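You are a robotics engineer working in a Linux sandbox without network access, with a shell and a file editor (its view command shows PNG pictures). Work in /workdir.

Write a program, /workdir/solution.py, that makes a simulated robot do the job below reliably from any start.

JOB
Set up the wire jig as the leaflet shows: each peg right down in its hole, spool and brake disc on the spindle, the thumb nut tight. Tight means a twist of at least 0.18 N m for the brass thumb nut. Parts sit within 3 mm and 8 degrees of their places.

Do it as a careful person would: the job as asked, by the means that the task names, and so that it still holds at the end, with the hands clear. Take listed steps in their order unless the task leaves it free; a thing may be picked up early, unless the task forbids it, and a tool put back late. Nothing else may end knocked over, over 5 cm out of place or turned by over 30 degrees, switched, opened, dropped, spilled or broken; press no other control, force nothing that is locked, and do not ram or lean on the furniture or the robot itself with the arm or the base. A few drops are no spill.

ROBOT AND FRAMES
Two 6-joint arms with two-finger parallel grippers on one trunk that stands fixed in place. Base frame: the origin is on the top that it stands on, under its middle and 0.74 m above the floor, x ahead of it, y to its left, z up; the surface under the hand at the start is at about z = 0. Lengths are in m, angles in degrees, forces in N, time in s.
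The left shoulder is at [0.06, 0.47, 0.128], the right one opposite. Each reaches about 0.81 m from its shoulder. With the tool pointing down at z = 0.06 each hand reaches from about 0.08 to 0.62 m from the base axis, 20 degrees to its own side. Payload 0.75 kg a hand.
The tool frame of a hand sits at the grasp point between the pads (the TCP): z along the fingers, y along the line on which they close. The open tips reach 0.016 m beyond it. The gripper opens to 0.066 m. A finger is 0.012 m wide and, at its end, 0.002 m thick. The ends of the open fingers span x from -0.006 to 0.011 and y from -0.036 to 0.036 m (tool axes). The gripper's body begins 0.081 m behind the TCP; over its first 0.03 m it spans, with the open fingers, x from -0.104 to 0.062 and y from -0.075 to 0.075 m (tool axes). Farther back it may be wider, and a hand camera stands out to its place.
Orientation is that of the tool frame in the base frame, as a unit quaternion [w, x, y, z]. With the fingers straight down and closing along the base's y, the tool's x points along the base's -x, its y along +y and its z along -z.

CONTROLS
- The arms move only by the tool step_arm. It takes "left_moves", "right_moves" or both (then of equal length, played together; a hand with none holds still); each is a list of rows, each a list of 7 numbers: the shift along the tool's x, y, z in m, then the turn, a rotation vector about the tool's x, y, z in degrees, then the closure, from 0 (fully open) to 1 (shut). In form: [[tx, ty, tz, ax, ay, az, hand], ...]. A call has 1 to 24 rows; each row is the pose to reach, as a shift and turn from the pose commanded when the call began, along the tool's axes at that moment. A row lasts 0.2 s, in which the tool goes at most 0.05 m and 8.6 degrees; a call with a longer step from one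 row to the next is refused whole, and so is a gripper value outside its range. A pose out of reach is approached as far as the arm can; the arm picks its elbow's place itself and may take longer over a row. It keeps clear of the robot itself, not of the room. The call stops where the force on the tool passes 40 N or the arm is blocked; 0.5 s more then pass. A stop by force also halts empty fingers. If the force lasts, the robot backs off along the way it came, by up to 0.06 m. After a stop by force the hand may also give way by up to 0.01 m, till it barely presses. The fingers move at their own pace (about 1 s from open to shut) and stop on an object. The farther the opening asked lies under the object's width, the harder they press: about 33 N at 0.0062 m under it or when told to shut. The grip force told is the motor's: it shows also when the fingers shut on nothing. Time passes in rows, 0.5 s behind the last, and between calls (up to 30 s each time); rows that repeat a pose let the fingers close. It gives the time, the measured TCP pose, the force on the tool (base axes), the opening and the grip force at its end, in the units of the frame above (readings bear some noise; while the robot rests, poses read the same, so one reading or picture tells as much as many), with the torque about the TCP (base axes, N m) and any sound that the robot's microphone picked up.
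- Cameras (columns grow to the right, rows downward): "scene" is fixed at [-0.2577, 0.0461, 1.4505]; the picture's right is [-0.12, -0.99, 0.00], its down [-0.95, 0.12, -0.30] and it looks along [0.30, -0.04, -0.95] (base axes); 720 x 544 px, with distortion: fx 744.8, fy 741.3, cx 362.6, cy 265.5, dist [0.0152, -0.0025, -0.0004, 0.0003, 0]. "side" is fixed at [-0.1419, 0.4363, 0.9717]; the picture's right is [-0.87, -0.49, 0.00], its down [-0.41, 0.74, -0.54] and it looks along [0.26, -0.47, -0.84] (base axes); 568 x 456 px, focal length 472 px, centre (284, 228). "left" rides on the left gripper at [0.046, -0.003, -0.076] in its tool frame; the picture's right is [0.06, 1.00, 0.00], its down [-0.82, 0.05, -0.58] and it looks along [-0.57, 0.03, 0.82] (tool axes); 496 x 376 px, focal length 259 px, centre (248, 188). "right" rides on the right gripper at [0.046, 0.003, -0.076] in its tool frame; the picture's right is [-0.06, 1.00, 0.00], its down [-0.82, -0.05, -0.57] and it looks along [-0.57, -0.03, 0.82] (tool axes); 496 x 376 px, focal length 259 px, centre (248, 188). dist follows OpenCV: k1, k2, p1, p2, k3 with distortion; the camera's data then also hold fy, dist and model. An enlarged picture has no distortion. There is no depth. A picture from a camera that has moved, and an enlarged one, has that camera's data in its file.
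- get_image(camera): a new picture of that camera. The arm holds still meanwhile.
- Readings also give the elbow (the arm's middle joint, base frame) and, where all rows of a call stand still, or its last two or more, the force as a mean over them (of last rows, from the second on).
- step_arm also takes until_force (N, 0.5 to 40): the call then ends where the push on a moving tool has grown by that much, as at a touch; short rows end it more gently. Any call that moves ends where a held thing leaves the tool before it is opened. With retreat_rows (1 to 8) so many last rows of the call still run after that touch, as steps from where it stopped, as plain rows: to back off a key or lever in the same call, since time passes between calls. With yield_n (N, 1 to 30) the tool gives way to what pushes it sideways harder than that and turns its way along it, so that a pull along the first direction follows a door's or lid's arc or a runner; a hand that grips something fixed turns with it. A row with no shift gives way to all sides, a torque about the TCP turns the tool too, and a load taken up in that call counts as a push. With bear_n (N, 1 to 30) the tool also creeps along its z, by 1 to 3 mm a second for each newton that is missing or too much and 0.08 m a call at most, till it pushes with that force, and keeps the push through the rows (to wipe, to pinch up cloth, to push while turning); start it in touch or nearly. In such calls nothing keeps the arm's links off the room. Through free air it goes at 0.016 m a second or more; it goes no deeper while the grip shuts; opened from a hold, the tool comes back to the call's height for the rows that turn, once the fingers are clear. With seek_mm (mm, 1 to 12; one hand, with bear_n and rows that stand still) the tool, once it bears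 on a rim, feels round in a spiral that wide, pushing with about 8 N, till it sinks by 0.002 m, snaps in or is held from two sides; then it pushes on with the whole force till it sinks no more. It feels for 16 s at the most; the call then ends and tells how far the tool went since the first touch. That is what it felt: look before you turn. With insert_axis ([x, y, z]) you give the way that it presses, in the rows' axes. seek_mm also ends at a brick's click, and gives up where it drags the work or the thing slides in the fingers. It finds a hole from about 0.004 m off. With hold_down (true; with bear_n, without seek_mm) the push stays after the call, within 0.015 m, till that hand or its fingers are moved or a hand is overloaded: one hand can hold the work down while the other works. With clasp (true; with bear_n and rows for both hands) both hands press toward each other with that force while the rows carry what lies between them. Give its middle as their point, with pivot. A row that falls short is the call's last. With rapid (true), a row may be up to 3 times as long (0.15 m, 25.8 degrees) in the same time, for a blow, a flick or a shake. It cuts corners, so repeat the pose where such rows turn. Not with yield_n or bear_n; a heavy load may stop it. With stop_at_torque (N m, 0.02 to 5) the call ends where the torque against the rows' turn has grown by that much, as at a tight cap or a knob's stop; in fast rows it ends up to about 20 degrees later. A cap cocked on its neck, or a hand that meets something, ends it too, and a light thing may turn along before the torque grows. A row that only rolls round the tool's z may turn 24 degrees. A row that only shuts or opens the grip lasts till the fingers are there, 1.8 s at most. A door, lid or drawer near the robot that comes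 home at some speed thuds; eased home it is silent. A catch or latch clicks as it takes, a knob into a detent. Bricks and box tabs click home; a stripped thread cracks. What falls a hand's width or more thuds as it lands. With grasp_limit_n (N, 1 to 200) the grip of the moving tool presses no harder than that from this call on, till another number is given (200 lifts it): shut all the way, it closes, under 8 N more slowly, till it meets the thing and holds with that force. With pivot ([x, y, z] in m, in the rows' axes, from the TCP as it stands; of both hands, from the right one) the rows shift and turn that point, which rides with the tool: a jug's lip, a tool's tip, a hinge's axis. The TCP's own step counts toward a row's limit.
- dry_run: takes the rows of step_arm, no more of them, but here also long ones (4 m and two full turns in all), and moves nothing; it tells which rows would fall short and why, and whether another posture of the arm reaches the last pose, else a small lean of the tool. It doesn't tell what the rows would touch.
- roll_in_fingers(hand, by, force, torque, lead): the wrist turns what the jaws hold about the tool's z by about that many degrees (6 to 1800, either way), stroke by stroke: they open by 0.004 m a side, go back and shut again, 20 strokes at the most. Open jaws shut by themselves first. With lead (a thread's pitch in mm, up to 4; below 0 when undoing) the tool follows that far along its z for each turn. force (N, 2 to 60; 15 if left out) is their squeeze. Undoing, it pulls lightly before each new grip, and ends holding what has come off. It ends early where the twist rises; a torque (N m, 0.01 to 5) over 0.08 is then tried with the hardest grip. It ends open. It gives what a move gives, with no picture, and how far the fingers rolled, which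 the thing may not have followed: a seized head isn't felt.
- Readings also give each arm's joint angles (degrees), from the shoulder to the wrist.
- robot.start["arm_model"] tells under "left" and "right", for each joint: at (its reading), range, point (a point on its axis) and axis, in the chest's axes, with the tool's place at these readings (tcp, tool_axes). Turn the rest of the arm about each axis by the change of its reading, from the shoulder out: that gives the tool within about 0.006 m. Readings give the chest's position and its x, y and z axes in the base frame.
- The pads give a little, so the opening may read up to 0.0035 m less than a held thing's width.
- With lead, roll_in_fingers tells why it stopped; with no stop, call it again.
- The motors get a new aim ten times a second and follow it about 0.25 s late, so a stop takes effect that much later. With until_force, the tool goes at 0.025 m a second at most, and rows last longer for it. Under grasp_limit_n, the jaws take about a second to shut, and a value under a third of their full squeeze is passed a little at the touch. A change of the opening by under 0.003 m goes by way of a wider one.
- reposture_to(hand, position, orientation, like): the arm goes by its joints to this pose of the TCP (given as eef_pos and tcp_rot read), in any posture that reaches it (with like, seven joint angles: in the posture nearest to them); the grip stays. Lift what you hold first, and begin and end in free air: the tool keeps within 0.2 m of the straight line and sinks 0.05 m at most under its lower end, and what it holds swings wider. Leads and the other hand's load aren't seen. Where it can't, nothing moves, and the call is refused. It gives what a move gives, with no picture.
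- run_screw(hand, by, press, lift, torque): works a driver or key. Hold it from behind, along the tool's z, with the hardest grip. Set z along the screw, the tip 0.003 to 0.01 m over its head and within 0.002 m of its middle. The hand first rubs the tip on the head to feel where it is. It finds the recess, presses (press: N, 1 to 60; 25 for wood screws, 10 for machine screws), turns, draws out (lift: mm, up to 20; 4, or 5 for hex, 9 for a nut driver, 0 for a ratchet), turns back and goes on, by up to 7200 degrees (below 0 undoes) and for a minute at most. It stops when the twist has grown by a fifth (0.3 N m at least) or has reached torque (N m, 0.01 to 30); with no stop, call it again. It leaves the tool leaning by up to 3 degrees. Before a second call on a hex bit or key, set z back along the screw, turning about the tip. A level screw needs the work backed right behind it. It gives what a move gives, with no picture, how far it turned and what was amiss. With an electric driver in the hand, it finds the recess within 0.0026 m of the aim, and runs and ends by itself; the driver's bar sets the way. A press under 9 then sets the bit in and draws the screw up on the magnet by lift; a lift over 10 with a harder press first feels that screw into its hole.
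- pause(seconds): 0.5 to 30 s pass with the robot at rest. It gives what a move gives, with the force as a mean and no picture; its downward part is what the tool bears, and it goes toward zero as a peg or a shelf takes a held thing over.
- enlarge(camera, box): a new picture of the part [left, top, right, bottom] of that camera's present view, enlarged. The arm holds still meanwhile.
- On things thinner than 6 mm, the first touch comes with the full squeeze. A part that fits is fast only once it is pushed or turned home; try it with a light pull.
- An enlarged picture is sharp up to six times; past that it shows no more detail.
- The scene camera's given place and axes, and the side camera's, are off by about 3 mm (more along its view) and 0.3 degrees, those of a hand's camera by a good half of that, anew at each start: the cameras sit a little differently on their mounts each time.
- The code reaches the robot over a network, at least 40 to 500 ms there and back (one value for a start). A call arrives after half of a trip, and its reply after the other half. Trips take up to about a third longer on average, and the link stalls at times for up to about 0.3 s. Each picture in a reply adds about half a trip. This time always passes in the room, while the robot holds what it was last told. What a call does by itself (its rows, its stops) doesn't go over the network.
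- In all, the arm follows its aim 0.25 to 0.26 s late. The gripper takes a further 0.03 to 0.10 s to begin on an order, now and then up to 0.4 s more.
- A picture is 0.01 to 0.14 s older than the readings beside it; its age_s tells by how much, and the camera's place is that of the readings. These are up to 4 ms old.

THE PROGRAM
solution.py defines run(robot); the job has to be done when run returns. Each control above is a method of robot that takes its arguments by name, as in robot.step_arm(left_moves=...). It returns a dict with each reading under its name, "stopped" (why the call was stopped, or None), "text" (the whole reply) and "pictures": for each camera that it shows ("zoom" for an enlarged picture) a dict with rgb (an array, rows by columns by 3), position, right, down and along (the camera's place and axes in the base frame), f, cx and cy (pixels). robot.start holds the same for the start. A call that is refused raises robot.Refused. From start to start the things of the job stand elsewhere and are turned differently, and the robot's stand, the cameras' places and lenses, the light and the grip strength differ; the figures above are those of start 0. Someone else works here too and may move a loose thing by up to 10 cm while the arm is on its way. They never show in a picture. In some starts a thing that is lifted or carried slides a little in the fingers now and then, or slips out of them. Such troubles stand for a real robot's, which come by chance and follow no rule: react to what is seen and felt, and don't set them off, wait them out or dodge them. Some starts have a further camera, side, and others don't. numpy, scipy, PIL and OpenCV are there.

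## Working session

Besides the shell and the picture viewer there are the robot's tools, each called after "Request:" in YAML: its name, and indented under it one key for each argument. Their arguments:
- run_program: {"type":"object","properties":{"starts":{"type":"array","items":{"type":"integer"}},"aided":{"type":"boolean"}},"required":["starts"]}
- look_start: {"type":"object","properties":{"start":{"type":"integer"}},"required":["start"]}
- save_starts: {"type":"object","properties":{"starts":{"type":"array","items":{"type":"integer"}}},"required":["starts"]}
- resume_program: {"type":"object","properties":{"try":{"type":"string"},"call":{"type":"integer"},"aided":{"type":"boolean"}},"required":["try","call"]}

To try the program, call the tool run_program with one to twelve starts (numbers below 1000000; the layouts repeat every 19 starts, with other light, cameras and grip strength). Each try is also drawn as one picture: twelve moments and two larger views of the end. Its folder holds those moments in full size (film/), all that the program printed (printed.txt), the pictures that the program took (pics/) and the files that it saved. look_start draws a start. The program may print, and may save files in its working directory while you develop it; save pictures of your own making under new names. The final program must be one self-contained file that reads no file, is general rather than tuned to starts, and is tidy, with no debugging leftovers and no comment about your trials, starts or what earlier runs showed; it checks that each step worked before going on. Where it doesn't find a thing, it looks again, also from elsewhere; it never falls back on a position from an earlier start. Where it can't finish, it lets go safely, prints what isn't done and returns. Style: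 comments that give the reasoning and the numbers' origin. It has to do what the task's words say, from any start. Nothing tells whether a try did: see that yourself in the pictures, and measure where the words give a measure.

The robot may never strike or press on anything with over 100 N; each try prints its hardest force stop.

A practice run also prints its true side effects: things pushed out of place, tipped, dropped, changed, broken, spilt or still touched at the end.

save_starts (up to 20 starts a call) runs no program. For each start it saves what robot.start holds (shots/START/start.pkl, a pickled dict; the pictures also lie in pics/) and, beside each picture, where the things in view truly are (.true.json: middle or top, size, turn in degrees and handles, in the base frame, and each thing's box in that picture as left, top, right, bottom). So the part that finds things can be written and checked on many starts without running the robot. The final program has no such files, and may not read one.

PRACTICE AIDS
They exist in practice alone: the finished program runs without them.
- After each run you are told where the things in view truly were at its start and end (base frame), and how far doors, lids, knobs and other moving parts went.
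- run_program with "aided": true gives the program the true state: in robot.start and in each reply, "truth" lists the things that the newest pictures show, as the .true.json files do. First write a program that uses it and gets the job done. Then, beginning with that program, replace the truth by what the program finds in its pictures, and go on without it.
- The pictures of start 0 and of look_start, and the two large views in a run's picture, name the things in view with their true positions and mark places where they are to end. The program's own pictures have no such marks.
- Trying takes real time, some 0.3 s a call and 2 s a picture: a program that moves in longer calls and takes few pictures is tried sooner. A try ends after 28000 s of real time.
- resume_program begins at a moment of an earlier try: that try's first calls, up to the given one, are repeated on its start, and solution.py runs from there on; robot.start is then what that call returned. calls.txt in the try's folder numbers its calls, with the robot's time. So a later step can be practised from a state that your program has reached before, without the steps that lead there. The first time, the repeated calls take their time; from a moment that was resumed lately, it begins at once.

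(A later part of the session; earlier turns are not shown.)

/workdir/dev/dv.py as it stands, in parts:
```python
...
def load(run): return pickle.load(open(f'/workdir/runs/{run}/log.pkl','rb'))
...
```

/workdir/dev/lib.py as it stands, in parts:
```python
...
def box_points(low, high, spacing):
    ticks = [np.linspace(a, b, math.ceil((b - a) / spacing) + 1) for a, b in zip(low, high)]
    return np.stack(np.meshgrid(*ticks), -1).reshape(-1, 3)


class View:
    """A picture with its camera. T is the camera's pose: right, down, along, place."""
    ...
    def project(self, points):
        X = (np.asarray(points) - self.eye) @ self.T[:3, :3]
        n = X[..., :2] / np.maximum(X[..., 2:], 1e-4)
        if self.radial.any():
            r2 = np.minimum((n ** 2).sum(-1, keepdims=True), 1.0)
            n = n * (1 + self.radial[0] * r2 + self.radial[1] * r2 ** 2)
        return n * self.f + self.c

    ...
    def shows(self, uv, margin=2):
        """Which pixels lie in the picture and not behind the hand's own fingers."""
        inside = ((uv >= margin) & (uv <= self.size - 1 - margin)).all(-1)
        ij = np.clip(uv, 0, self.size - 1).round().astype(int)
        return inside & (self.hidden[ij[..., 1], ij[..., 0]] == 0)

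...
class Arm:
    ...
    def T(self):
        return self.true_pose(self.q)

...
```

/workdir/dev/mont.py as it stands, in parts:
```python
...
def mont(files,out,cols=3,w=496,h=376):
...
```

```bash
cd /workdir; cat dev/src/40_hand.py
```

```text
# The gripper's body in the tool's frame, in mm: the fingers' rail, the box opposite the
# camera, and the camera. Together they make up the extent that the robot's data give.
BODY = np.vstack([box_points([-30, -75, -111], [30, 75, -81], 16),
                  box_points([-112, -25, -143], [-64, 25, -95], 16),
                  box_points([36, -12, -100], [62, 12, -72], 14)]) * MM
LEANS = [sign * lean * DEG for lean in (0, 8, 16, 24, 32, 40, 45, 50, 90, 130, 140) for sign in (1, -1)][1:]
DETOURS = [(0, 0), (0.03, 0), (0.03, 0.04), (0.07, 0.03), (0.07, 0.1), (0.14, 0.08), (0.1, 0.2), (0.14, -0.08)]


# `taken` and `put` are the part's poses at both ends, turned about its axis to suit the hand.
Plan = namedtuple("Plan", "cost hand hold taken put")


def hand_points(width):
    """Points on the gripper. A finger's end is 8 x 2 mm; it grows by about 0.3 mm a mm."""
    finger = np.vstack([box_points([-1.5 - 0.27 * s, 0, 16 - s], [6.5 + 0.27 * s, 2 + 0.3 * s, 16 - s], 8)
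                        for s in (0, 5, 11, 18, 27, 38, 50, 64, 80)]) * MM + [0, width / 2, 0]
    return np.vstack([finger, finger * [1, -1, 1], BODY])


def hold_of(kind, lean):
    """A part's pose in the tool's frame when the fingers lean that much from its axis. The nut
    is held on the axis of the wrist, which is to turn it."""
    R, pad = fingers_down(0, lean), PAD * [kind is not NUT, 1, 1]
    return inverse(pose(R, kind.grip * UP - R @ pad))


def opening_for(kind, spare):
    return min(FULL_OPENING, 2 * (kind.radius + spare))


class Hand(Arm):
    """An arm that knows the bench: it finds its way round things, and picks and fits parts."""

    def __init__(self, robot, side, bench):
        super().__init__(robot, side)
        self.bench, self.held = bench, None     # the held Part's pose is in the tool's frame
        self.doubted = np.zeros(3)

    # ---- finding ways

    def bearing(self, point):
        d = point - self.chain.shoulder
        return math.atan2(d[1], d[0])

    def room(self, q, width, load=True, but=()):
        """The least clearance of hand, load and forearm, beyond an allowance for errors that
        grows from 1 mm at the fingertips to 7 mm at the body."""
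        T, joints, _ = self.chain.frames(q + self.joint_errors(q))
        points = hand_points(width)
        if self.held is not None and load:
            points = np.vstack([points, self.held.kind.corners(self.held.T, 0)])
        links = np.vstack([np.linspace(joints[2], joints[4], 7), np.linspace(joints[4], joints[5], 3)])
        need = np.r_[0.6 * MM + 0.06 * np.linalg.norm(points - PAD, axis=1), [0.045] * len(links)]
        points = np.vstack([apply(T, points), links]) + self.errors[12:15]
        return (np.minimum(self.bench.gaps(points, but), points[:, 2]) - need).min()

    def travel(self, goal):
        """Swing to a pose in free air, by the first detour (up, and in towards the shoulder)
        that leaves 15 mm of room, or as much as its ends have."""
        ends, width = (self.q, self.joints_for(goal)), max(self.width, (1 - self.closure) * FULL_OPENING)
        if ends[1] is None:
            raise Trouble("the arm doesn't reach there")
        enough = min(0.015, *(self.room(q, width) - 2 * MM for q in ends))
        best, most = None, min(0, enough - 3 * MM)
        for rise, inward in DETOURS:
            stops = [self.joints_for(shifted(T, rise * UP - inward * heading(self.bearing(T[:3, 3]))), q)
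                     for T, q in zip((self.T, goal), ends)]
            if stops[0] is None or stops[1] is None:
                continue
            stops, path = [ends[0], *stops, ends[1]] if rise else ends, []
            for a, b in zip(stops, stops[1:]):
                A, B = self.chain.forward(a), self.chain.forward(b)
                n = math.ceil(max(np.linalg.norm(A[:3, 3] - B[:3, 3]) / 0.03, np.abs(b - a).max() / (6 * DEG)) + 0.5)
                path += list(np.linspace(a, b, n + 1)[1:])
            room = min(self.room(q, width) for q in path)
            if room > most:
                best, most = path, room
            if room > enough:
                break
        if best is None:
            raise Trouble("there is no free way")
        self.follow(best)

    def park(self):
        """Draw back to beside the table's middle, out of the scene camera's way."""
        goal = pose(fingers_down(0), at_height(self.chain.shoulder + [0.18, 0, 0], 0.24))
        if np.abs(self.T - goal).max() > 0.03:
            self.travel(goal)

    def face(self, point, distance, turn=0.0, lean=0.0, room=0.015):
        """Bring the camera to look at a point, turned and leaning about as asked; False if it can't."""
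        for less, more in [(1, 0), (1, 12), (0.5, 0), (0.5, 15), (1, -15), (0, 15), (0, 30), (0, -25)]:
            for aside in (0, 40, -40, 90, -90):
                R = fingers_down(self.bearing(point) + less * turn + aside * DEG, lean + more * DEG)
                goal = pose(R, point - R @ (distance * self.camera[:3, 2] + self.camera[:3, 3]))
                q = self.joints_for(goal)
                if q is not None and self.room(q, FULL_OPENING) > room:
                    self.travel(goal)
                    return True
        return False

    def best_turn(self, place, hold, width, bound, but=()):
        """(cost, pose) for the best turn, about its own axis, of a part at the pose `place` that
        the hand has in `hold`; the pose is None if none costs under `bound`. Upright fingers, a
        straight wrist, room round the hand and an arm that isn't stretched out are cheap."""
        options, best = [], None
        for k in range(24):
            T = place @ spin(k * 15 * DEG)
            tool = T @ inverse(hold)
            tilt = angle_between(tool[:3, 2], -UP)
            if tilt < 52 * DEG and abs(tool[2, 1]) < 0.1:
                twist = wrap(math.atan2(tool[1, 1], tool[0, 1]) - math.pi / 2 - self.bearing(tool[:3, 3]))
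                options.append((tilt / (40 * DEG) + abs(twist) / math.pi, T, tool))
        for cost, T, tool in sorted(options, key=lambda option: option[0]):
            q = self.joints_for(tool) if cost < bound else None
            if q is None or self.joints_for(shifted(tool, HOVER * UP)) is None:
                continue
            room = self.room(q, width, load=False, but=but)
            stretch = np.linalg.norm(tool[:3, 3] - WRIST_TO_TCP * tool[:3, 2] - self.chain.shoulder)
            cost += 0.5 * max(0, 1 - room / (2 * MM)) + max(0, stretch - 0.565) / 0.04 + max(0, 1 - q[4] / (35 * DEG))
            if room > 0 and cost < bound:
                bound, best = cost, T
        return bound, best

    def plan(self, part, target):
        """The cheapest Plan to take a part to a target pose in one grip, or None."""
        kind, best, bound = part.kind, None, 9.0
        # Fingers that take a lying part askew need 2 mm more to clear the ground.
        start, end = (shifted(T, 2 * MM * (abs(T[2, 2]) < 0.5) * UP) for T in (part.T, target))
        for lean in [0] if kind is NUT and target[2, 3] > PLATE_Z else LEANS:
            hold = hold_of(kind, lean)
            first, taken = self.best_turn(start, hold, opening_for(kind, 8 * MM), bound, [part])
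            if taken is not None:
                first += 0.4 * (end[2, 2] > 0.5 and lean > 35 * DEG)    # the camera would hardly see the hole
                second, put = self.best_turn(end, hold, opening_for(kind, 5 * MM), bound - first, [part])
                if put is not None:
                    bound = first + second
                    best = Plan(bound, self, hold, taken, pose(put[:3, :3], target[:3, 3]))
        dbg('plan', self.side, kind.name, bound, None if best is None else math.atan2(-best.hold[0, 2], -best.hold[2, 2]) / DEG)  # DBG
        return best

    # ---- seeing

    def sight(self, doubt=3 * MM):
        """Look, and learn the arm's errors from the plate's holes. Gives the view, or None."""
        view = self.look()
        found = camera_from_holes(view, self.bench.holes, doubt)
        if found is None:
            dbg('sight none')  # DBG
            return None
        before = view.T  # DBG
        self.learn(*found[:2])
        view.T = self.T @ self.camera
        tip = inverse(self.camera) @ [0, 0, .03, 1]; dbg('sight', found[2], ((found[0] - before) @ tip)[:3] * 1e3, ((found[0] - view.T) @ tip)[:3] * 1e3)  # DBG
        return view

    def calibrate(self):
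        """See the plate from five sides; the first look may be 25 mm off."""
        middle, doubt, seen = self.bench.jig[:3, 3], 0.025, 0
        for distance, turn, lean in [(0.26, 0, -15), (0.2, 50, 0), (0.2, -50, 15), (0.22, 0, 20), (0.18, 0, -20),
                                     (0.24, 25, 0), (0.24, -25, 0)]:
            if seen < 5 and self.face(middle, distance, turn * DEG, lean * DEG, room=0.01 + doubt):
                if self.sight(doubt) is not None:
                    doubt, seen = 6 * MM, seen + 1
        if seen < 3:
            raise Trouble(f"the {self.side} hand's camera doesn't find the plate")

    def close_up(self, kind, T, margin, masked=True):
        """The edges in a picture enlarged round a part, blurred by 0.25 mm against the grain."""
        view = self.look(self.frame(self.blank).box_round(kind.corners(T, margin)))
        view.hidden *= masked
        LOG[-1].update(part=kind.name, guess=T.copy(), masked=masked)  # DBG
        return Edges(view, np.clip(0.25 * MM * view.f[0] / np.linalg.norm(T[:3, 3] - view.eye), 1.2, 2.2))

    def find_hold(self):
        """See how the part sits in the fingers; it can slide along them and turn between them."""
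        kind = self.held.kind
        edges = self.close_up(kind, self.T @ self.held.T, 6 * MM, masked=False)
        score, T = edges.fit(kind, self.T @ self.held.T, [8 * MM, MM, 6 * MM, 0, 20 * DEG, 0], self.T[:3, :3])
        new = inverse(self.T) @ T; dbg('hold', score, (apply(new, kind.tip) - apply(self.held.T, kind.tip)) * 1e3, math.atan2(-new[0, 2], -new[2, 2]) / DEG, self.width * 1e3)  # DBG
        if score > WORTH_A_LOOK:
            self.held.T = inverse(self.T) @ T

    def height_over(self, step):
        """How far above its seat the part shows, or None if it isn't there."""
        edges = self.close_up(step.kind, step.T, 0.012)
        down = edges.fit(step.kind, step.T, [0.8 * MM, 0.8 * MM, MM, 0, 0, 0])
        up = edges.fit(step.kind, shifted(step.T, 6 * MM * UP), [0.8 * MM, 0.8 * MM, 5 * MM, 0, 0, 0])
        dbg('seated', step.kind.name, down[0], (down[1] - step.T)[:3, 3] * 1e3, up[0], (up[1] - step.T)[:3, 3] * 1e3, coloured_like(edges.view, step.kind, down[1]), self.reply['time'])  # DBG
        score, T = up if up[0] > down[0] + 0.05 else down
        return T[2, 3] - step.T[2, 3] if score > WORTH_A_LOOK and coloured_like(edges.view, step.kind, T) else None

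    # ---- handling

    def holds(self, kind):
        """The pads give, so the opening reads up to 3.5 mm under the part's width."""
        return self.closure > 0.9 and -4.5 * MM < self.width - 2 * kind.radius < MM

    def check_grip(self):
        if not self.holds(self.held.kind):
            raise Trouble(f"the {self.held.kind.name} has slipped")

    def grasp(self, part, hold, taken):
        """Shut the fingers on a part, as planned for it at the pose `taken`."""
        kind, goal = part.kind, taken @ inverse(hold)
        self.closure = 1 - opening_for(kind, 8 * MM) / FULL_OPENING
        self.travel(shifted(goal, HOVER * UP))
        seen = refit(self.close_up(kind, part.T, 0.012), kind, part.T, 4 * MM)
        dbg('refit', seen.score, (seen.middle - part.middle) * 1e3)  # DBG
        if seen.score > WORTH_A_LOOK:
            goal = shifted(goal, seen.middle - part.middle)
        elif apart(part.middle, self.doubted) > 3 * MM:     # a second time there, the light is to blame
            self.doubted = part.middle
            raise Trouble(f"the {kind.name} is no longer where it was")
        above = shifted(goal, 0.022 * UP)
        self.slide(above)
        self.settle(above, PAD, 1.5 * MM)
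        self.slide(goal, step=6 * MM)
        self.settle(goal, PAD, MM)
        dbg('at grasp', self.miss(goal, PAD) * 1e3)  # DBG
        if np.linalg.norm(self.miss(goal, PAD)) > 4 * MM:
            raise Trouble(f"the fingers don't get round the {kind.name}")
        self.relax()
        self.grip(0, grasp_limit_n=200)
        if not self.holds(kind):
            raise Trouble(f"the fingers didn't shut on the {kind.name}")
        self.held = Part(kind, hold.copy())
        self.held.T[[0, 2], 3] += (self.T[:3, :3].T @ self.miss(goal, PAD))[[0, 2]]

    def rise(self, height=HOVER):
        """Straight up, at first slowly, for a pin to leave its hole or the fingers a part."""
        here = self.T
        self.slide(shifted(here, 0.016 * UP), step=4 * MM, free=False)
        self.slide(shifted(here, height * UP))

    def release(self):
        self.relax()
        self.grip(self.width + 0.012)
        self.held = None
        self.rise()

    def tool_for(self, T, rise=0.0):
        """The tool's pose that puts the held part at the pose T, or that much above it."""
        return shifted(T, rise * UP) @ inverse(self.held.T)

    def offset(self, T):
        """How far the held part's lower end is from where the pose T has it."""
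        return -self.miss(self.tool_for(T), apply(self.held.T, self.held.kind.tip))

    def set_down(self, T):
        """Put the held part on the table at the pose T."""
        self.travel(self.tool_for(T, 0.03))
        self.find_hold()
        self.slide(self.tool_for(T, -MM), step=4 * MM, free=False)

    def thread(self, seat, depth):
        """Bring the held part to the mouth of its hole, or the spindle's end, `depth` above its
        seat, and down. A move lands about 0.6 mm off by chance and the chamfers catch 0.8 mm,
        so the part is dabbed down till it sinks; each miss makes the hole less likely there."""
        spots, bias = box_points([-5, -5, 0], [5, 5, 0], 0.25) * MM, np.zeros(3)
        r = np.linalg.norm(spots, axis=1)
        belief = np.exp(-0.5 * (r / (0.6 * MM)) ** 2) + 0.03 * np.exp(-0.5 * (r / (2 * MM)) ** 2)
        self.travel(self.tool_for(seat, depth + 0.025))
        for dab in range(MOST_DABS):
            if dab % 5 == 0:
                seat = self.line_up(seat, depth)
            aim = spots[cv2.GaussianBlur(belief.reshape(41, 41), (0, 0), 2.5).argmax()]
            self.slide(shifted(self.tool_for(seat, depth + 6 * MM), aim - bias), step=5 * MM)
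            self.slide(shifted(self.tool_for(seat, depth - 6 * MM), aim - bias), step=3 * MM, free=False)
            landed = at_height(self.offset(seat), 0)
            dbg('dab', dab, aim[:2] * 1e3, (self.offset(seat) - depth * UP) * 1e3, self.reply[self.side + '_contact_force'])  # DBG
            if self.offset(seat)[2] < depth - 3.5 * MM and self.push_home(shifted(seat, landed)):
                return seat
            bias += 0.25 * (landed - aim)
            belief *= 1 - 0.8 / (1 + np.exp((np.linalg.norm(spots - landed, axis=1) - 0.7 * MM) / (0.2 * MM)))
        raise Trouble(f"the {self.held.kind.name} doesn't go in")

    def line_up(self, seat, depth):
        """Just over the mouth, look at the plate and at the part in the fingers. Gives the seat,
        turned anew if the part has so shifted that the hand would touch something."""
        self.slide(self.tool_for(seat, depth + 0.014))
        self.check_grip()
        self.sight()
        self.find_hold()
        kind, width = self.held.kind, opening_for(self.held.kind, 5 * MM)
        q = self.joints_for(self.tool_for(seat))
        if q is None or self.room(q, width, load=False) < -1.5 * MM:
            _, seat = self.best_turn(seat, self.held.T, width, 9.0)
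            if seat is None:
                raise Trouble(f"the {kind.name} has shifted too far in the fingers")
            self.travel(self.tool_for(seat, depth + 0.025))
        return seat

    def push_home(self, seat):
        """Lower a part that has entered till it rests; True if it is then seen to be down."""
        for press in (3, 6, 9):
            self.slide(self.tool_for(seat, -press * MM), step=4 * MM, free=False)
            dbg('push', self.offset(seat) * 1e3, self.reply[self.side + '_contact_force'])  # DBG
            if self.offset(seat)[2] < 1.5 * MM:
                break
        self.find_hold()
        return self.offset(seat)[2] < 3 * MM

    def slips(self, angle, friction):
        """Roll on with a light grip; True if the fingers slip round the nut."""
        try:
            twist = self.roll(angle) - friction
            dbg('twist', twist, self.reply[self.side + '_contact_force'])  # DBG
            return twist > 0.15
        except Trouble:     # the robot stops where it feels the held thing move in the fingers
            dbg('slip stop')  # DBG
            return True

    def tighten(self, friction):
        """Roll on by 2 degrees at a time, to a twist of 0.34 N m beyond the wrist's friction: the
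        0.18 asked for and three times the reading's noise. Where a weak grip slips before
        that, a mean of 0.25 over four readings will do."""
        twists = [0.0]
        try:
            for angle in self.aim[5] + np.arange(3, 70, 2) * DEG:
                twists.append(self.roll(angle) - friction)
                if np.mean(twists[-2:]) > 0.34:
                    dbg('tight', np.array(twists))  # DBG
                    return True
        except Trouble:
            pass
        dbg('not tight', np.array(twists))  # DBG
        return np.mean(twists[-4:]) > 0.25

    def screw_down(self, seat):
        """Run the nut, which is held on the spindle, down in strokes of the wrist. A light grip
        (11 N, which slips at about 0.2 N m) guards the thread till the nut is snug."""
        def sweep(step):
            q = self.q.copy()
            while abs(q[5] + step) < 160 * DEG and self.room(np.r_[q[:5], q[5] + step], 0.042, load=False) > 0:
                q[5] += step
            return q[5]

        low, high = sweep(-5 * DEG), sweep(5 * DEG)
        run = THREAD_PITCH * max(high - low, 1) / (2 * math.pi)
        left, frictions = np.clip(self.offset(seat)[2], 0, THREAD_RUN), []
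        self.grip(0, grasp_limit_n=11)
        self.held, snug = None, self.slips(high, 0.25)
        for _ in range(math.ceil(2.5 * THREAD_RUN / run)):
            self.relax()
            self.grip(0.042)
            frictions.append(-self.roll(low))
            goal = pose(fingers_down(math.atan2(self.T[1, 1], self.T[0, 1]) - math.pi / 2),
                        seat[:3, 3] + (NUT.grip + PAD[2] + left) * UP)
            self.settle(goal, PAD, 0.8 * MM, tries=2)
            self.relax()
            self.grip(0, grasp_limit_n=200 if snug else 11)
            dbg('stroke', snug, left * 1e3, self.miss(goal, PAD) * 1e3, self.width * 1e3, frictions[-1], low / DEG, high / DEG)  # DBG
            if not self.holds(NUT):
                raise Trouble("the fingers didn't shut on the thumb nut")
            if not snug:
                self.slide(shifted(self.T, -1.5 * MM * UP), free=False)     # a thread takes only if pressed
                snug, left = self.slips(high, np.mean(frictions)), max(0, left - run)
            elif self.tighten(np.mean(frictions)):
                return
            else:
                snug = False
        raise Trouble("the thumb nut doesn't come tight")
```

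```bash
cd /workdir; cat dev/src/50_job.py dev/run.py dev/dbg.py dev/build.sh dev/show.py dev/dv.py dev/a19.py dev/a16.py
```

```text
class Job:
    def __init__(self, robot):
        self.robot = robot
        self.bench = Bench([Chain(robot.start, side).shoulder for side in ("left", "right")])
        self.hands = [Hand(robot, side, self.bench) for side in ("left", "right")]
        self.scene = View(robot.start["pictures"]["scene"])
        self.steps, self.misses = [], 0     # the steps are Parts at their seats, in the leaflet's order

    def enlarge(self, box):
        picture = self.robot.enlarge(camera="scene", box=box)["pictures"]["zoom"]
        LOG.append(dict(kind='scene', pic=picture, tag=TAG[0]))  # DBG
        return View(picture)

    def overview(self):
        """The table from above at 0.7 mm a pixel, joined from the scene camera's ninths."""
        for hand in self.hands:
            hand.park()
        table, views = self.scene.project(box_points([*AREA[0], 0], [*AREA[1], 0], 0.04)), []
        for corner in box_points([0, 0, 0], [0.64, 0.64, 0], 0.33)[:, :2]:
            low, high = corner * self.scene.size, (corner + 0.36) * self.scene.size
            if ((table > low) & (table < high)).all(1).sum() > 8:
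                views.append(self.enlarge([float(v) for v in (*low, *high)]))
        return from_above(views, *AREA, 0.7 * MM)

    def from_hand(self, hand, point):
        """The table round a point from above, joined from the quarters of a hand's camera."""
        if not hand.face(point, 0.3, lean=-25 * DEG):
            return None
        views = [hand.look(box) for box in quarters(hand.frame(hand.blank).size)]
        return from_above(views, point[:2] - 0.17, point[:2] + 0.17, 0.7 * MM)

    def prepare(self):
        """Find the leaflet and the jig, read the pattern, and list the steps."""
        bench = self.bench
        TAG[0] = 'prepare'  # DBG
        bench.leaflet = find_leaflet(self.scene)
        plan = self.overview()
        bench.jig = find_jig(plan)
        panel = apply(bench.leaflet, PANEL.points)
        pattern = read_pattern(self.enlarge(self.scene.box_round(np.vstack([panel + 0.015, panel - 0.015]))), bench.leaflet)
        dbg('pattern', {k: v.name[0] for k, v in pattern.items()}, bench.jig[:3, 3] * 1e3)  # DBG
        self.steps = [Part(kind, upright(bench.holes[hole])) for kind in PEGS for hole in pattern if pattern[hole] is kind]
        height = COLLAR_Z
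        for kind in (SPOOL, DISC, NUT):
            self.steps.append(Part(kind, upright(at_height(bench.spindle[:3, 3], height))))
            height += kind.height
        bench.take_in(plan, self.wanted())

    def wanted(self):
        return [step.kind for step in self.steps if step not in self.bench.fitted]

    def use(self, hand):
        for other in self.hands:
            if other is not hand:
                other.park()
        if len(hand.sightings) < 3:
            TAG[0] = 'calibrate'  # DBG
            hand.calibrate()
        return hand

    def nearest_hand(self, point):
        return min(self.hands, key=lambda hand: apart(hand.chain.shoulder, point))

    def searches(self):
        """Ever wider ways of finding the loose parts anew."""
        TAG[0] = 'search'  # DBG
        yield self.overview()
        for point in SEARCH_POINTS:
            plan = self.from_hand(self.use(self.nearest_hand(point)), point)
            if plan is not None:
                yield plan

    def inspect(self, part, reach):
        """Look at a listed part from close by, and correct or drop its entry."""
        hand = self.use(self.nearest_hand(part.middle))
        TAG[0] = 'locate'  # DBG
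        hand.closure = 0.0
        seen = None
        if hand.face(part.middle, 0.17, (0, 60, -60)[self.misses % 3] * DEG):
            seen = self.bench.identify(hand.close_up(part.kind, part.T, reach + 0.012), part, reach)
        self.misses = 0 if seen else self.misses + 1        # the next look is from another side
        self.bench.loose = [other for other in self.bench.loose if other is not part] + [seen] * (seen is not None)
        return seen

    def locate(self, kind):
        """A loose part of the kind. One that has fallen on the jig comes first: it is in the way."""
        def listed():
            parts = [part for part in self.bench.loose if part.kind is kind]
            return sorted(parts, key=lambda part: -part.score - 0.3 * (self.bench.level(part.middle) == PLATE_Z))

        for part in listed()[:1]:
            if seen := self.inspect(part, 7 * MM):
                return seen
        for plan in self.searches():
            self.bench.take_in(plan, self.wanted())
            for part in listed()[:4]:
                if seen := self.inspect(part, 0.014):
                    return seen
        raise Trouble(f"no {kind.name} is to be found")

    def best_plan(self, part, targets):
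        plans = [hand.plan(part, target) for target in targets for hand in self.hands]
        return min(filter(None, plans), key=lambda plan: plan.cost, default=None)

    def route(self, part, seat):
        """A Plan to take a part to its seat. Failing a handy one (a fallen part has to be taken
        askew), it is first stood in a free hole or on the table, or else laid down anew."""
        kind, bench = part.kind, self.bench
        direct = self.best_plan(part, [seat])
        if direct and (direct.cost < 3.6 or part.T[2, 2] > 0.5):
            return direct
        clearing = next(place for place in bench.clearings(part.middle) if apart(place, part.middle) > 0.02)
        standing = [upright(clearing)]
        if kind in PEGS:
            gaps = bench.gaps(bench.holes + 0.012 * UP, but=[part], slabs=False)
            standing = [upright(hole) for hole in bench.holes[gaps > 0.018][np.argsort(-gaps[gaps > 0.018])[:8]]
                        if apart(hole, part.middle) > 0.01]
        plan = min(filter(None, [direct, self.best_plan(part, standing)]), key=lambda plan: plan.cost, default=None)
        if plan:
            return plan
        options = []
        for target in [lying(kind, k * math.pi / 4, clearing) for k in range(8)]:
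            first = self.best_plan(part, [target])
            second = first and self.best_plan(Part(kind, target), [seat, *standing[:2]])
            options += [(first.cost + second.cost, first)] if second else []
        if not options:
            raise Trouble(f"the {kind.name} can't be reached as it lies")
        return min(options, key=lambda option: option[0])[1]

    def fit(self, step):
        """Take a part to its seat; where need be, by way of up to three other places."""
        kind, bench = step.kind, self.bench
        for _ in range(4):
            part = self.locate(kind)
            _, hand, hold, taken, put = self.route(part, step.T)
            self.use(hand)
            TAG[0] = 'pick'  # DBG
            hand.grasp(part, hold, taken)
            bench.loose.remove(part)
            hand.rise()
            hand.check_grip()
            TAG[0] = 'thread'  # DBG
            home = np.allclose(put[:3, 3], step.T[:3, 3])
            if kind in PEGS and put[2, 2] > 0.5:
                hand.thread(put, -kind.tip[2])
            elif home:
                start = shifted(put, THREAD_RUN * (kind is NUT) * UP)
                hand.thread(start, COLLAR_Z + SPINDLE.height - start[2, 3])
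                if kind is NUT:
                    hand.screw_down(put)
            else:
                hand.set_down(put)
            hand.release()
            if home:
                return hand
            bench.loose.append(Part(kind, put))
        raise Trouble(f"no good grip on the {kind.name} was found")

    def drive_home(self, step, height):
        """Take a part that is in its place but not down, or not tight, and finish it."""
        part = Part(step.kind, shifted(step.T, height * UP))
        plan = self.best_plan(part, [part.T])
        if plan is None:
            raise Trouble(f"the {step.kind.name} can't be reached")
        hand, seat = self.use(plan.hand), shifted(plan.taken, -height * UP)
        hand.grasp(part, plan.hold, plan.taken)
        if step.kind is NUT:
            hand.screw_down(seat)
        else:
            hand.push_home(seat)
        hand.release()
        return hand

    def height_over(self, step, hand=None):
        """How far above its seat the part is, or None if it isn't there. The hand that has just
        let it go looks first; a bad sign is checked from two other sides."""
        TAG[0] = 'verify'  # DBG
        turns = (0, 55) if hand is None else (None, 0, 55)
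        hand, heights = self.use(hand or self.hands[step.kind not in PEGS]), []
        for turn in turns:
            hand.closure = 0.0
            if turn is None or hand.face(step.middle, 0.17, turn * DEG, 10 * DEG):
                hand.sight()
                height = hand.height_over(step)
                if height is not None and height < DOWN:
                    return height
                heights += [] if height is None else [height]
        return min(heights, default=None)

    def let_go(self):
        """After trouble: put down what a hand still holds, and get the hands up."""
        for hand in self.hands:
            try:
                if hand.held is not None and hand.holds(hand.held.kind):
                    hand.rise(0.065)
                    T = hand.T @ hand.held.T
                    place = self.bench.clearings(T[:3, 3])[0]
                    hand.set_down(shifted(T, place - at_height(T[:3, 3], hand.held.kind.corners(T, 0)[:, 2].min())))
            except Trouble as trouble:
                print(trouble); dbg("TROUBLE", str(trouble))
            hand.held = None
            if hand.closure > 0.9 or hand.T[2, 3] < 0.09:
                hand.release()

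    def do(self, step):
        for attempt in range(4):
            try:
                dbg('==', step.kind.name, attempt, max(h.reply['time'] for h in self.hands))  # DBG
                hand, height = None, self.height_over(step) if attempt else None
                if height is None:
                    hand = self.fit(step)
                elif height >= DOWN or step.kind is NUT:
                    hand = self.drive_home(step, height)
                if hand is not None:
                    height = self.height_over(step, hand)
                if height is not None and height < DOWN:
                    self.bench.fitted.append(step)
                    return True
            except Trouble as trouble:
                print(trouble); dbg("TROUBLE", str(trouble))
                self.let_go()
        return False


def quarters(size):
    """Four boxes that cover a picture and overlap a little."""
    return [[float(v) for v in (*(corner * size), *((corner + 0.54) * size))]
            for corner in box_points([0, 0, 0], [0.46, 0.46, 0], 1)[:, :2]]


SEARCH_POINTS = np.array([[0.12, 0.22, 0], [0.36, 0.26, 0], [0.24, 0.02, 0], [0.1, -0.2, 0], [0.36, -0.28, 0]])
def run(robot):
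  _OUT.append(open('dbg.txt','w'))
  try:
    J=Job(robot); J.prepare()
    for step in J.steps:
        if not J.do(step): break
    for h in J.hands: h.park()
    dbg('friction',[np.round(h.friction/DEG,2) for h in J.hands]); print('DONE',len(J.bench.fitted))
  finally: save_log()
# ---- development logging
import pickle as _pickle, time as _time
LOG = []
def keep_view(arm, view, picture):
    LOG.append(dict(kind='pic', side=arm.side, pic=picture, T=view.T.copy(), tool=arm.T, q=arm.q.copy(), width=arm.width, hidden=view.hidden, cam=arm.camera, tag=TAG[0], time=arm.reply['time']))
def keep_move(arm, before, aims, options):
    LOG.append(dict(kind='move', side=arm.side, before=before, aim0=arm.aim.copy(), aims=np.array(aims), q=arm.q.copy(), T=arm.T, options=options, tag=TAG[0], r={k: v for k, v in arm.reply.items() if k != 'pictures'}))
TAG = ['']
def dbg(*a):
    print(*[np.array2string(x, precision=2, suppress_small=True, max_line_width=200) if isinstance(x, np.ndarray) else (f'{x:.2f}' if isinstance(x, float) else x) for x in a], flush=True, file=_OUT[0] if _OUT else None)
def save_log():
    _pickle.dump(LOG, open('log.pkl', 'wb'))
COL, SPOTS, NODES = [], [], []
_OUT = []
#!/bin/bash
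# usage: build.sh [extra file]  -> dev build with debug lines
cd /workdir/dev
( for f in src/*.py; do cat $f; echo; echo; done; cat dbg.py 2>/dev/null; [ -n "$1" ] && cat $1 ) > lib.py
cp lib.py ../solution.py
from dv import *
L=[e for e in load(sys.argv[1]) if e['kind'] in('pic','scene')]
sel=[L[int(k)] for k in sys.argv[3:]]
ims=[]
for k,e in zip(sys.argv[3:],sel):
    im=(255*(np.asarray(e['pic']['rgb'])[...,::-1]/255.)**.7).astype(np.uint8).copy(); cv2.putText(im,f"{k} {e['tag']} {e.get('time','')}",(4,16),0,.5,(0,255,255),1); ims.append(im)
mont(ims,'/tmp/m.png',int(sys.argv[2]))
import sys,pickle; sys.path.insert(0,'/workdir/dev')
from lib import *
from mont import mont
np.set_printoptions(precision=2,suppress=True,linewidth=200)
def load(run): return pickle.load(open(f'/workdir/runs/{run}/log.pkl','rb'))
def view_of(e,mask=True):
    v=View(e['pic']); v.T=e['T']
    if mask and 'hidden' in e: v.hidden=e['hidden']
    return v
def draw(v,items,edges=None,text='',gain=None):
    im=v.rgb[...,::-1].astype(np.float32); im=(255*(im.clip(0,255)/255)**0.7).astype(np.uint8).copy()
    if edges is not None: im[edges.far.min(0)==0]=(255,128,0)
    for s,T in items:
        p,t=s.outline(apply(inverse(T),v.eye))
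        for u in v.project(apply(T,p)): cv2.circle(im,(int(round(u[0])),int(round(u[1]))),1,(0,255,0),-1)
    cv2.putText(im,text,(4,16),0,.5,(0,255,255),1)
    return im

def crop(v,p,r,k):
    u=v.project(p); x,y=int(u[0]-r),int(u[1]-r)
    rgb=cv2.resize(np.ascontiguousarray(v.rgb[max(y,0):y+2*r,max(x,0):x+2*r]),None,fx=k,fy=k,interpolation=cv2.INTER_NEAREST); x,y=max(x,0),max(y,0)
    w=View(dict(rgb=rgb,f=v.f[0]*k,cx=(v.c[0]+.5-x)*k,cy=(v.c[1]+.5-y)*k,right=v.T[:3,0],down=v.T[:3,1],along=v.T[:3,2],position=v.eye)); return w,(x,y)
def drawcrop(E,kind,T,r=35,k=5,text=''):
    w,(x,y)=crop(E.view,apply(T,kind.middle),r,k)
    class F: pass
    f=F(); f.far=cv2.resize(np.ascontiguousarray(E.far[:,y:y+2*r,x:x+2*r].min(0)),None,fx=k,fy=k,interpolation=cv2.INTER_NEAREST)[None].copy()
    f.far=f.far[:,:w.size[1],:w.size[0]]; f.far[:,::2]=1
    return draw(w,[(kind,T)],f,text)
from dv import *
import time
for s in (1,2,3,12):
    L=load(f'005_start{s}'); vs=[View(e['pic']) for e in L if e.get('tag')=='tile']; e=[e for e in L if e.get('tag')=='scene'][0]; sc=View(e['pic'])
    t=time.time(); P=from_above(vs,*AREA,.0007)
    B=Bench([[.06,.47,.128],[.06,-.47,.128]]); B.jig=find_jig(P); B.leaflet=find_leaflet(sc)
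    B.take_in(P,[BLACK]*2+[RED]*3+[WHITE]*4+[SPOOL,DISC,NUT]); print(s,time.time()-t)
from dv import *
import json,time
ims=[]
for s in range(19):
    S=pickle.load(open(f'/workdir/shots/{s}/start.pkl','rb')); v=View(S['pictures']['scene']); t=time.time()
    T=find_leaflet(v)
    if T is not None:
        print(s,apply(T,[0,.0965/.5,0])*1e3,T[2,3]*1e3,np.degrees(math.atan2(T[1,0],T[0,0])),'%.1f'%(time.time()-t))
    ims.append(draw(v,[(LEAFLET,T)] if T is not None else [],None,str(s)))
mont(ims,'/tmp/m.png',5,360,272)
```

```bash
cd /workdir/dev; cat mont.py; ls ../shots; cat > a23.py <<'E'
from dv import *
ims=[]
for s in (0,19,38,57,76,95,114,1,20,39,58,14,33,52,71,90,109,16,35,54,73,92,111,130):
    S=pickle.load(open(f'/workdir/shots/{s}/start.pkl','rb')); im=np.asarray(S['pictures']['scene']['rgb'])[...,::-1].copy()
    cv2.putText(im,f"{s} {'side' in S['pictures']}",(4,40),0,1.2,(0,255,255),2); ims.append(im)
mont(ims,'/tmp/m.png',6,330,250)
E
python3 a23.py
```

```text
import sys,cv2,numpy as np,os
def mont(files,out,cols=3,w=496,h=376):
    ims=[]
    for f in files:
        im=cv2.imread(f) if isinstance(f,str) else f
        s=min(w/im.shape[1],h/im.shape[0]); im=cv2.resize(im,None,fx=s,fy=s,interpolation=cv2.INTER_AREA)
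        c=np.zeros((h,w,3),np.uint8); c[:im.shape[0],:im.shape[1]]=im[:h,:w]
        if isinstance(f,str): cv2.putText(c,os.path.basename(f)[:-4],(5,15),0,0.5,(0,255,255),1)
        ims.append(c)
    while len(ims)%cols: ims.append(ims[0]*0)
    cv2.imwrite(out,np.vstack([np.hstack(ims[i:i+cols]) for i in range(0,len(ims),cols)]))
if __name__=='__main__': mont(sys.argv[2:],'/tmp/m.png',int(sys.argv[1]))
0
1
10
109
11
111
114
12
13
130
14
15
16
17
18
19
2
20
3
33
35
38
39
4
5
52
54
57
58
6
7
71
73
76
8
9
90
92
95
```

View /tmp/m.png

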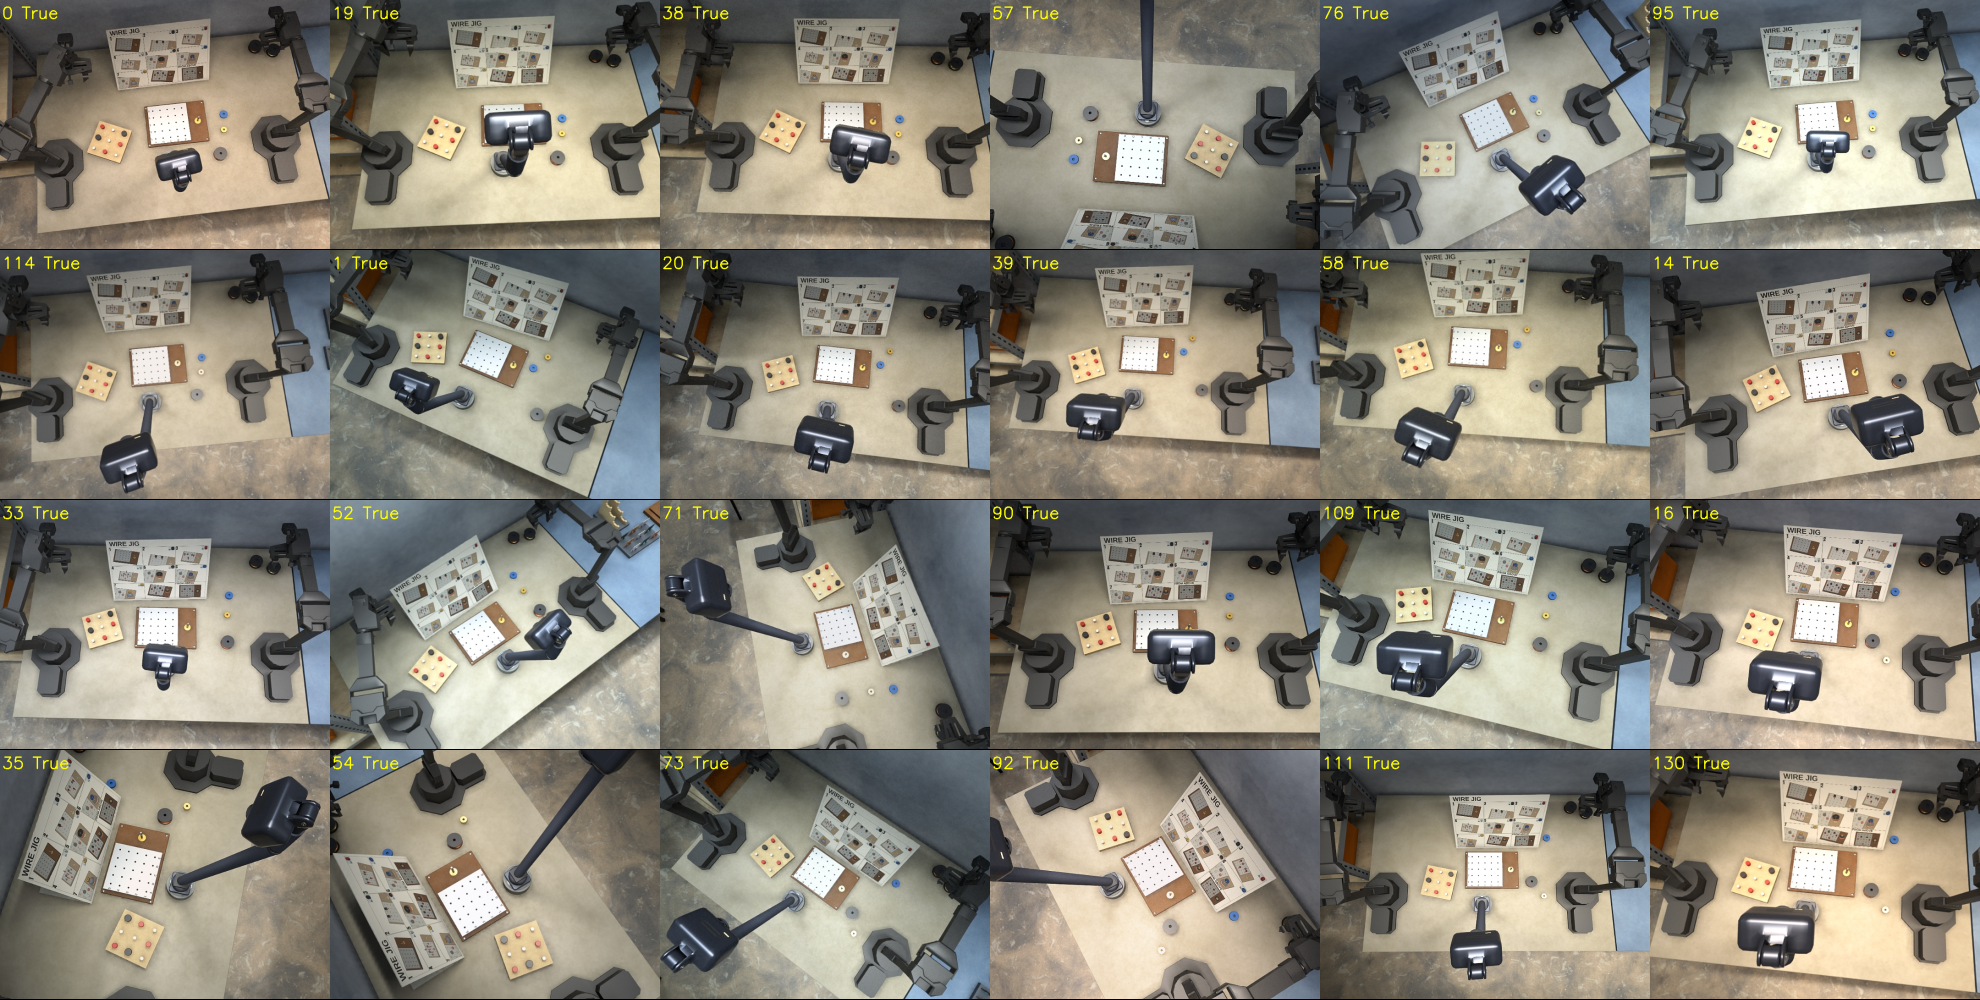

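```bash
cd /workdir/dev; cat > a23.py <<'E'
from dv import *
import glob,os
ims=[]
print([ (s,'side' in pickle.load(open(f'/workdir/shots/{s}/start.pkl','rb'))['pictures']) for s in range(19)])
for s in (19,38,57,95,90,54,35,71,52,92,109,14):
    S=pickle.load(open(f'/workdir/shots/{s}/start.pkl','rb')); im=np.asarray(S['pictures']['side']['rgb'])[...,::-1].copy()
    print(s, np.array(S['pictures']['scene']['position']), np.array(S['pictures']['side']['position']), im.shape, np.asarray(S['pictures']['scene']['rgb']).shape, S['pictures']['scene']['f'])
    cv2.putText(im,f"{s}",(4,40),0,1.2,(0,255,255),2); ims.append(im)
mont(ims,'/tmp/m.png',4,400,320)
E
python3 a23.py
```

```text
[(0, True), (1, True), (2, True), (3, True), (4, True), (5, True), (6, True), (7, True), (8, True), (9, True), (10, True), (11, True), (12, True), (13, True), (14, True), (15, True), (16, True), (17, True), (18, True)]
19 [-0.29  0.04  1.08] [-0.4   0.8   1.06] (456, 568, 3) (544, 720, 3) 595.4
38 [-0.26  0.04  1.15] [-0.39  0.7   0.76] (456, 568, 3) (544, 720, 3) 603.7
57 [0.26 0.05 1.19] [-0.29 -0.55  0.96] (456, 568, 3) (544, 720, 3) 690.5
95 [-0.35  0.04  1.44] [-0.66  0.79  0.91] (456, 568, 3) (544, 720, 3) 744.8
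90 [-0.26  0.03  1.1 ] [-0.67  0.7   1.01] (456, 568, 3) (544, 720, 3) 616.1
54 [0.22 0.22 1.13] [-0.31  0.54  0.85] (456, 568, 3) (544, 720, 3) 714.4
35 [-0.01  0.24  1.16] [-0.33 -0.49  0.93] (456, 568, 3) (544, 720, 3) 727.9
71 [ 0.05 -0.24  1.12] [-0.3   0.65  0.64] (456, 568, 3) (544, 720, 3) 544.3
52 [-0.27  0.26  1.38] [-0.64  0.68  0.93] (456, 568, 3) (544, 720, 3) 709.1
92 [ 0.04 -0.27  1.1 ] [-0.28  0.64  0.64] (456, 568, 3) (544, 720, 3) 618.2
109 [-0.16 -0.11  1.09] [-0.45  0.5   0.69] (456, 568, 3) (544, 720, 3) 592.0
14 [-0.17  0.13  1.13] [-0.37  0.62  0.8 ] (456, 568, 3) (544, 720, 3) 617.6
```

View /tmp/m.png

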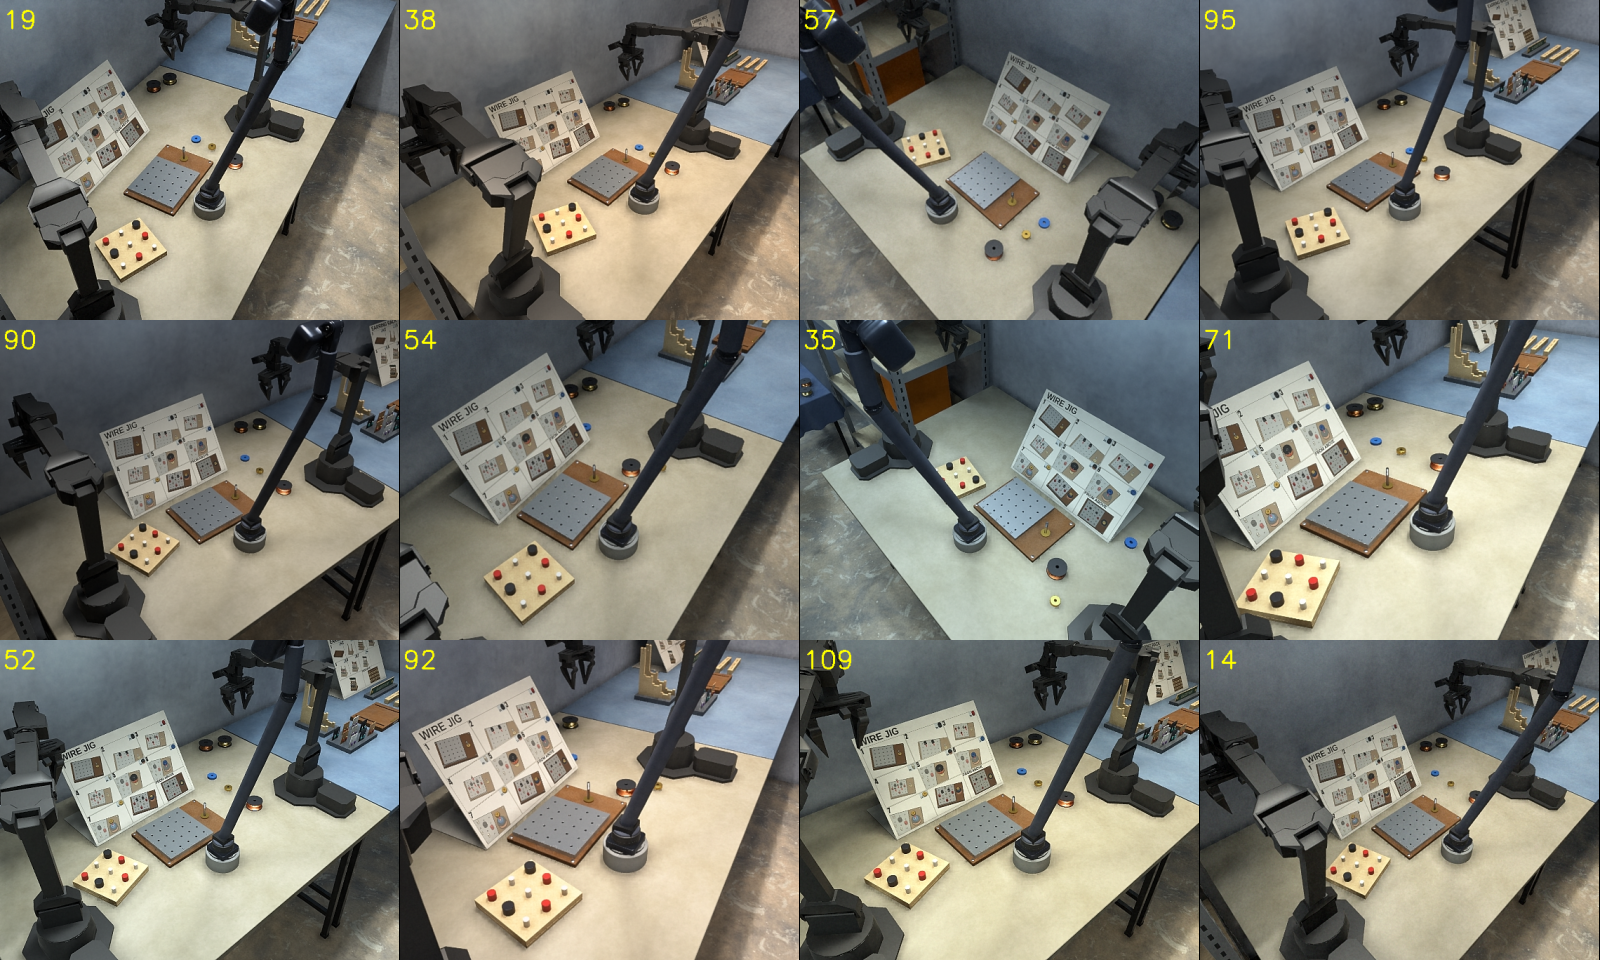

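```bash
cd /workdir/dev; cat > a24.py <<'E'
from dv import *
import glob,os
P=box_points([-.25,-.15,.03],[.15,.15,.95],.006); bad=np.zeros(len(P)); n=np.zeros(len(P))
for s in sorted(map(int,os.listdir('../shots'))):
    S=pickle.load(open(f'/workdir/shots/{s}/start.pkl','rb'))
    for cam in ('scene',):
        v=View(S['pictures'][cam]); g=v.rgb.astype(np.float32); m=((g[...,2]>g[...,0]*0.98)|(g.mean(2)<45)).astype(np.uint8); m=cv2.morphologyEx(m,cv2.MORPH_CLOSE,np.ones((7,7),np.uint8))
        uv=v.project(P); sh=v.shows(uv)&((P-v.eye)@v.T[:3,2]>.05); ij=np.clip(uv,0,v.size-1).round().astype(int)
        bad+=sh&(m[ij[:,1],ij[:,0]]==0); n+=sh
ok=(n>12)&(bad<=0.15*n)
Q=P[ok]
for z in np.arange(.03,.9,.03):
    k=np.abs(Q[:,2]-z)<.004
    if k.any(): print('%.2f'%z,Q[k].min(0)[:2]*1e3,Q[k].max(0)[:2]*1e3,k.sum())
E
python3 a24.py
```

```text
0.03 [-29.1 -30. ] [36.57 30.  ] 118
0.06 [-35.07 -30.  ] [30.6 30. ] 122
0.09 [-35.07 -30.  ] [30.6 30. ] 99
0.12 [-41.04 -24.  ] [18.66 24.  ] 74
0.15 [-47.01 -18.  ] [12.69 18.  ] 53
0.18 [-52.99 -12.  ] [ 6.72 12.  ] 38
0.21 [-58.96 -12.  ] [-17.16  12.  ] 28
0.24 [-70.9 -12. ] [-29.1  12. ] 27
0.27 [-76.87 -12.  ] [-41.04  12.  ] 23
0.30 [-88.81 -12.  ] [-52.99  12.  ] 24
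0.33 [-100.75  -12.  ] [-58.96  12.  ] 25
0.36 [-106.72  -12.  ] [-70.9  12. ] 26
0.39 [-118.66  -12.  ] [-82.84  12.  ] 27
0.42 [-130.6  -12. ] [-88.81  12.  ] 28
0.45 [-142.54  -12.  ] [-100.75   12.  ] 27
0.48 [-148.51  -18.  ] [-106.72   18.  ] 35
0.51 [-160.45  -18.  ] [-112.69   18.  ] 70
0.54 [-166.42  -24.  ] [-112.69   24.  ] 98
0.57 [-172.39  -30.  ] [-112.69   30.  ] 142
0.60 [-172.39  -42.  ] [-100.75   36.  ] 208
0.63 [-172.39  -42.  ] [-94.78  42.  ] 281
0.66 [-172.39  -42.  ] [-88.81  48.  ] 338
0.69 [-172.39  -42.  ] [-94.78  42.  ] 297
0.72 [-166.42  -42.  ] [-100.75   42.  ] 222
0.75 [-160.45  -30.  ] [-118.66   36.  ] 110
0.78 [-148.51   -6.  ] [-124.63   24.  ] 20
```

```bash
cd /workdir/dev; cat > a23.py <<'E'
from dv import *
ims=[]
for s in (0,19,38,57,76,95,114,1,20,39,58,14,33,52,71,90,109,16,35,54,73,92,111,130):
    S=pickle.load(open(f'/workdir/shots/{s}/start.pkl','rb')); v=View(S['pictures']['scene']); im=v.rgb[...,::-1].copy()
    for lo,hi in [([-.175,-.058,.60],[-.09,.058,.68])]:
        cv2.polylines(im,[cv2.convexHull(v.project(box_points(lo,hi,1)).astype(np.int32))],True,(0,255,0),2)
    cv2.polylines(im,[v.project(np.array([[0,0,.06],[-.135,0,.52],[-.14,0,.6]])).astype(np.int32)],False,(0,0,255),2)
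    cv2.putText(im,f"{s}",(4,40),0,1.2,(0,255,255),2); ims.append(im)
mont(ims,'/tmp/m.png',6,300,227)
E
python3 a23.py
```

```text
(no output)
```

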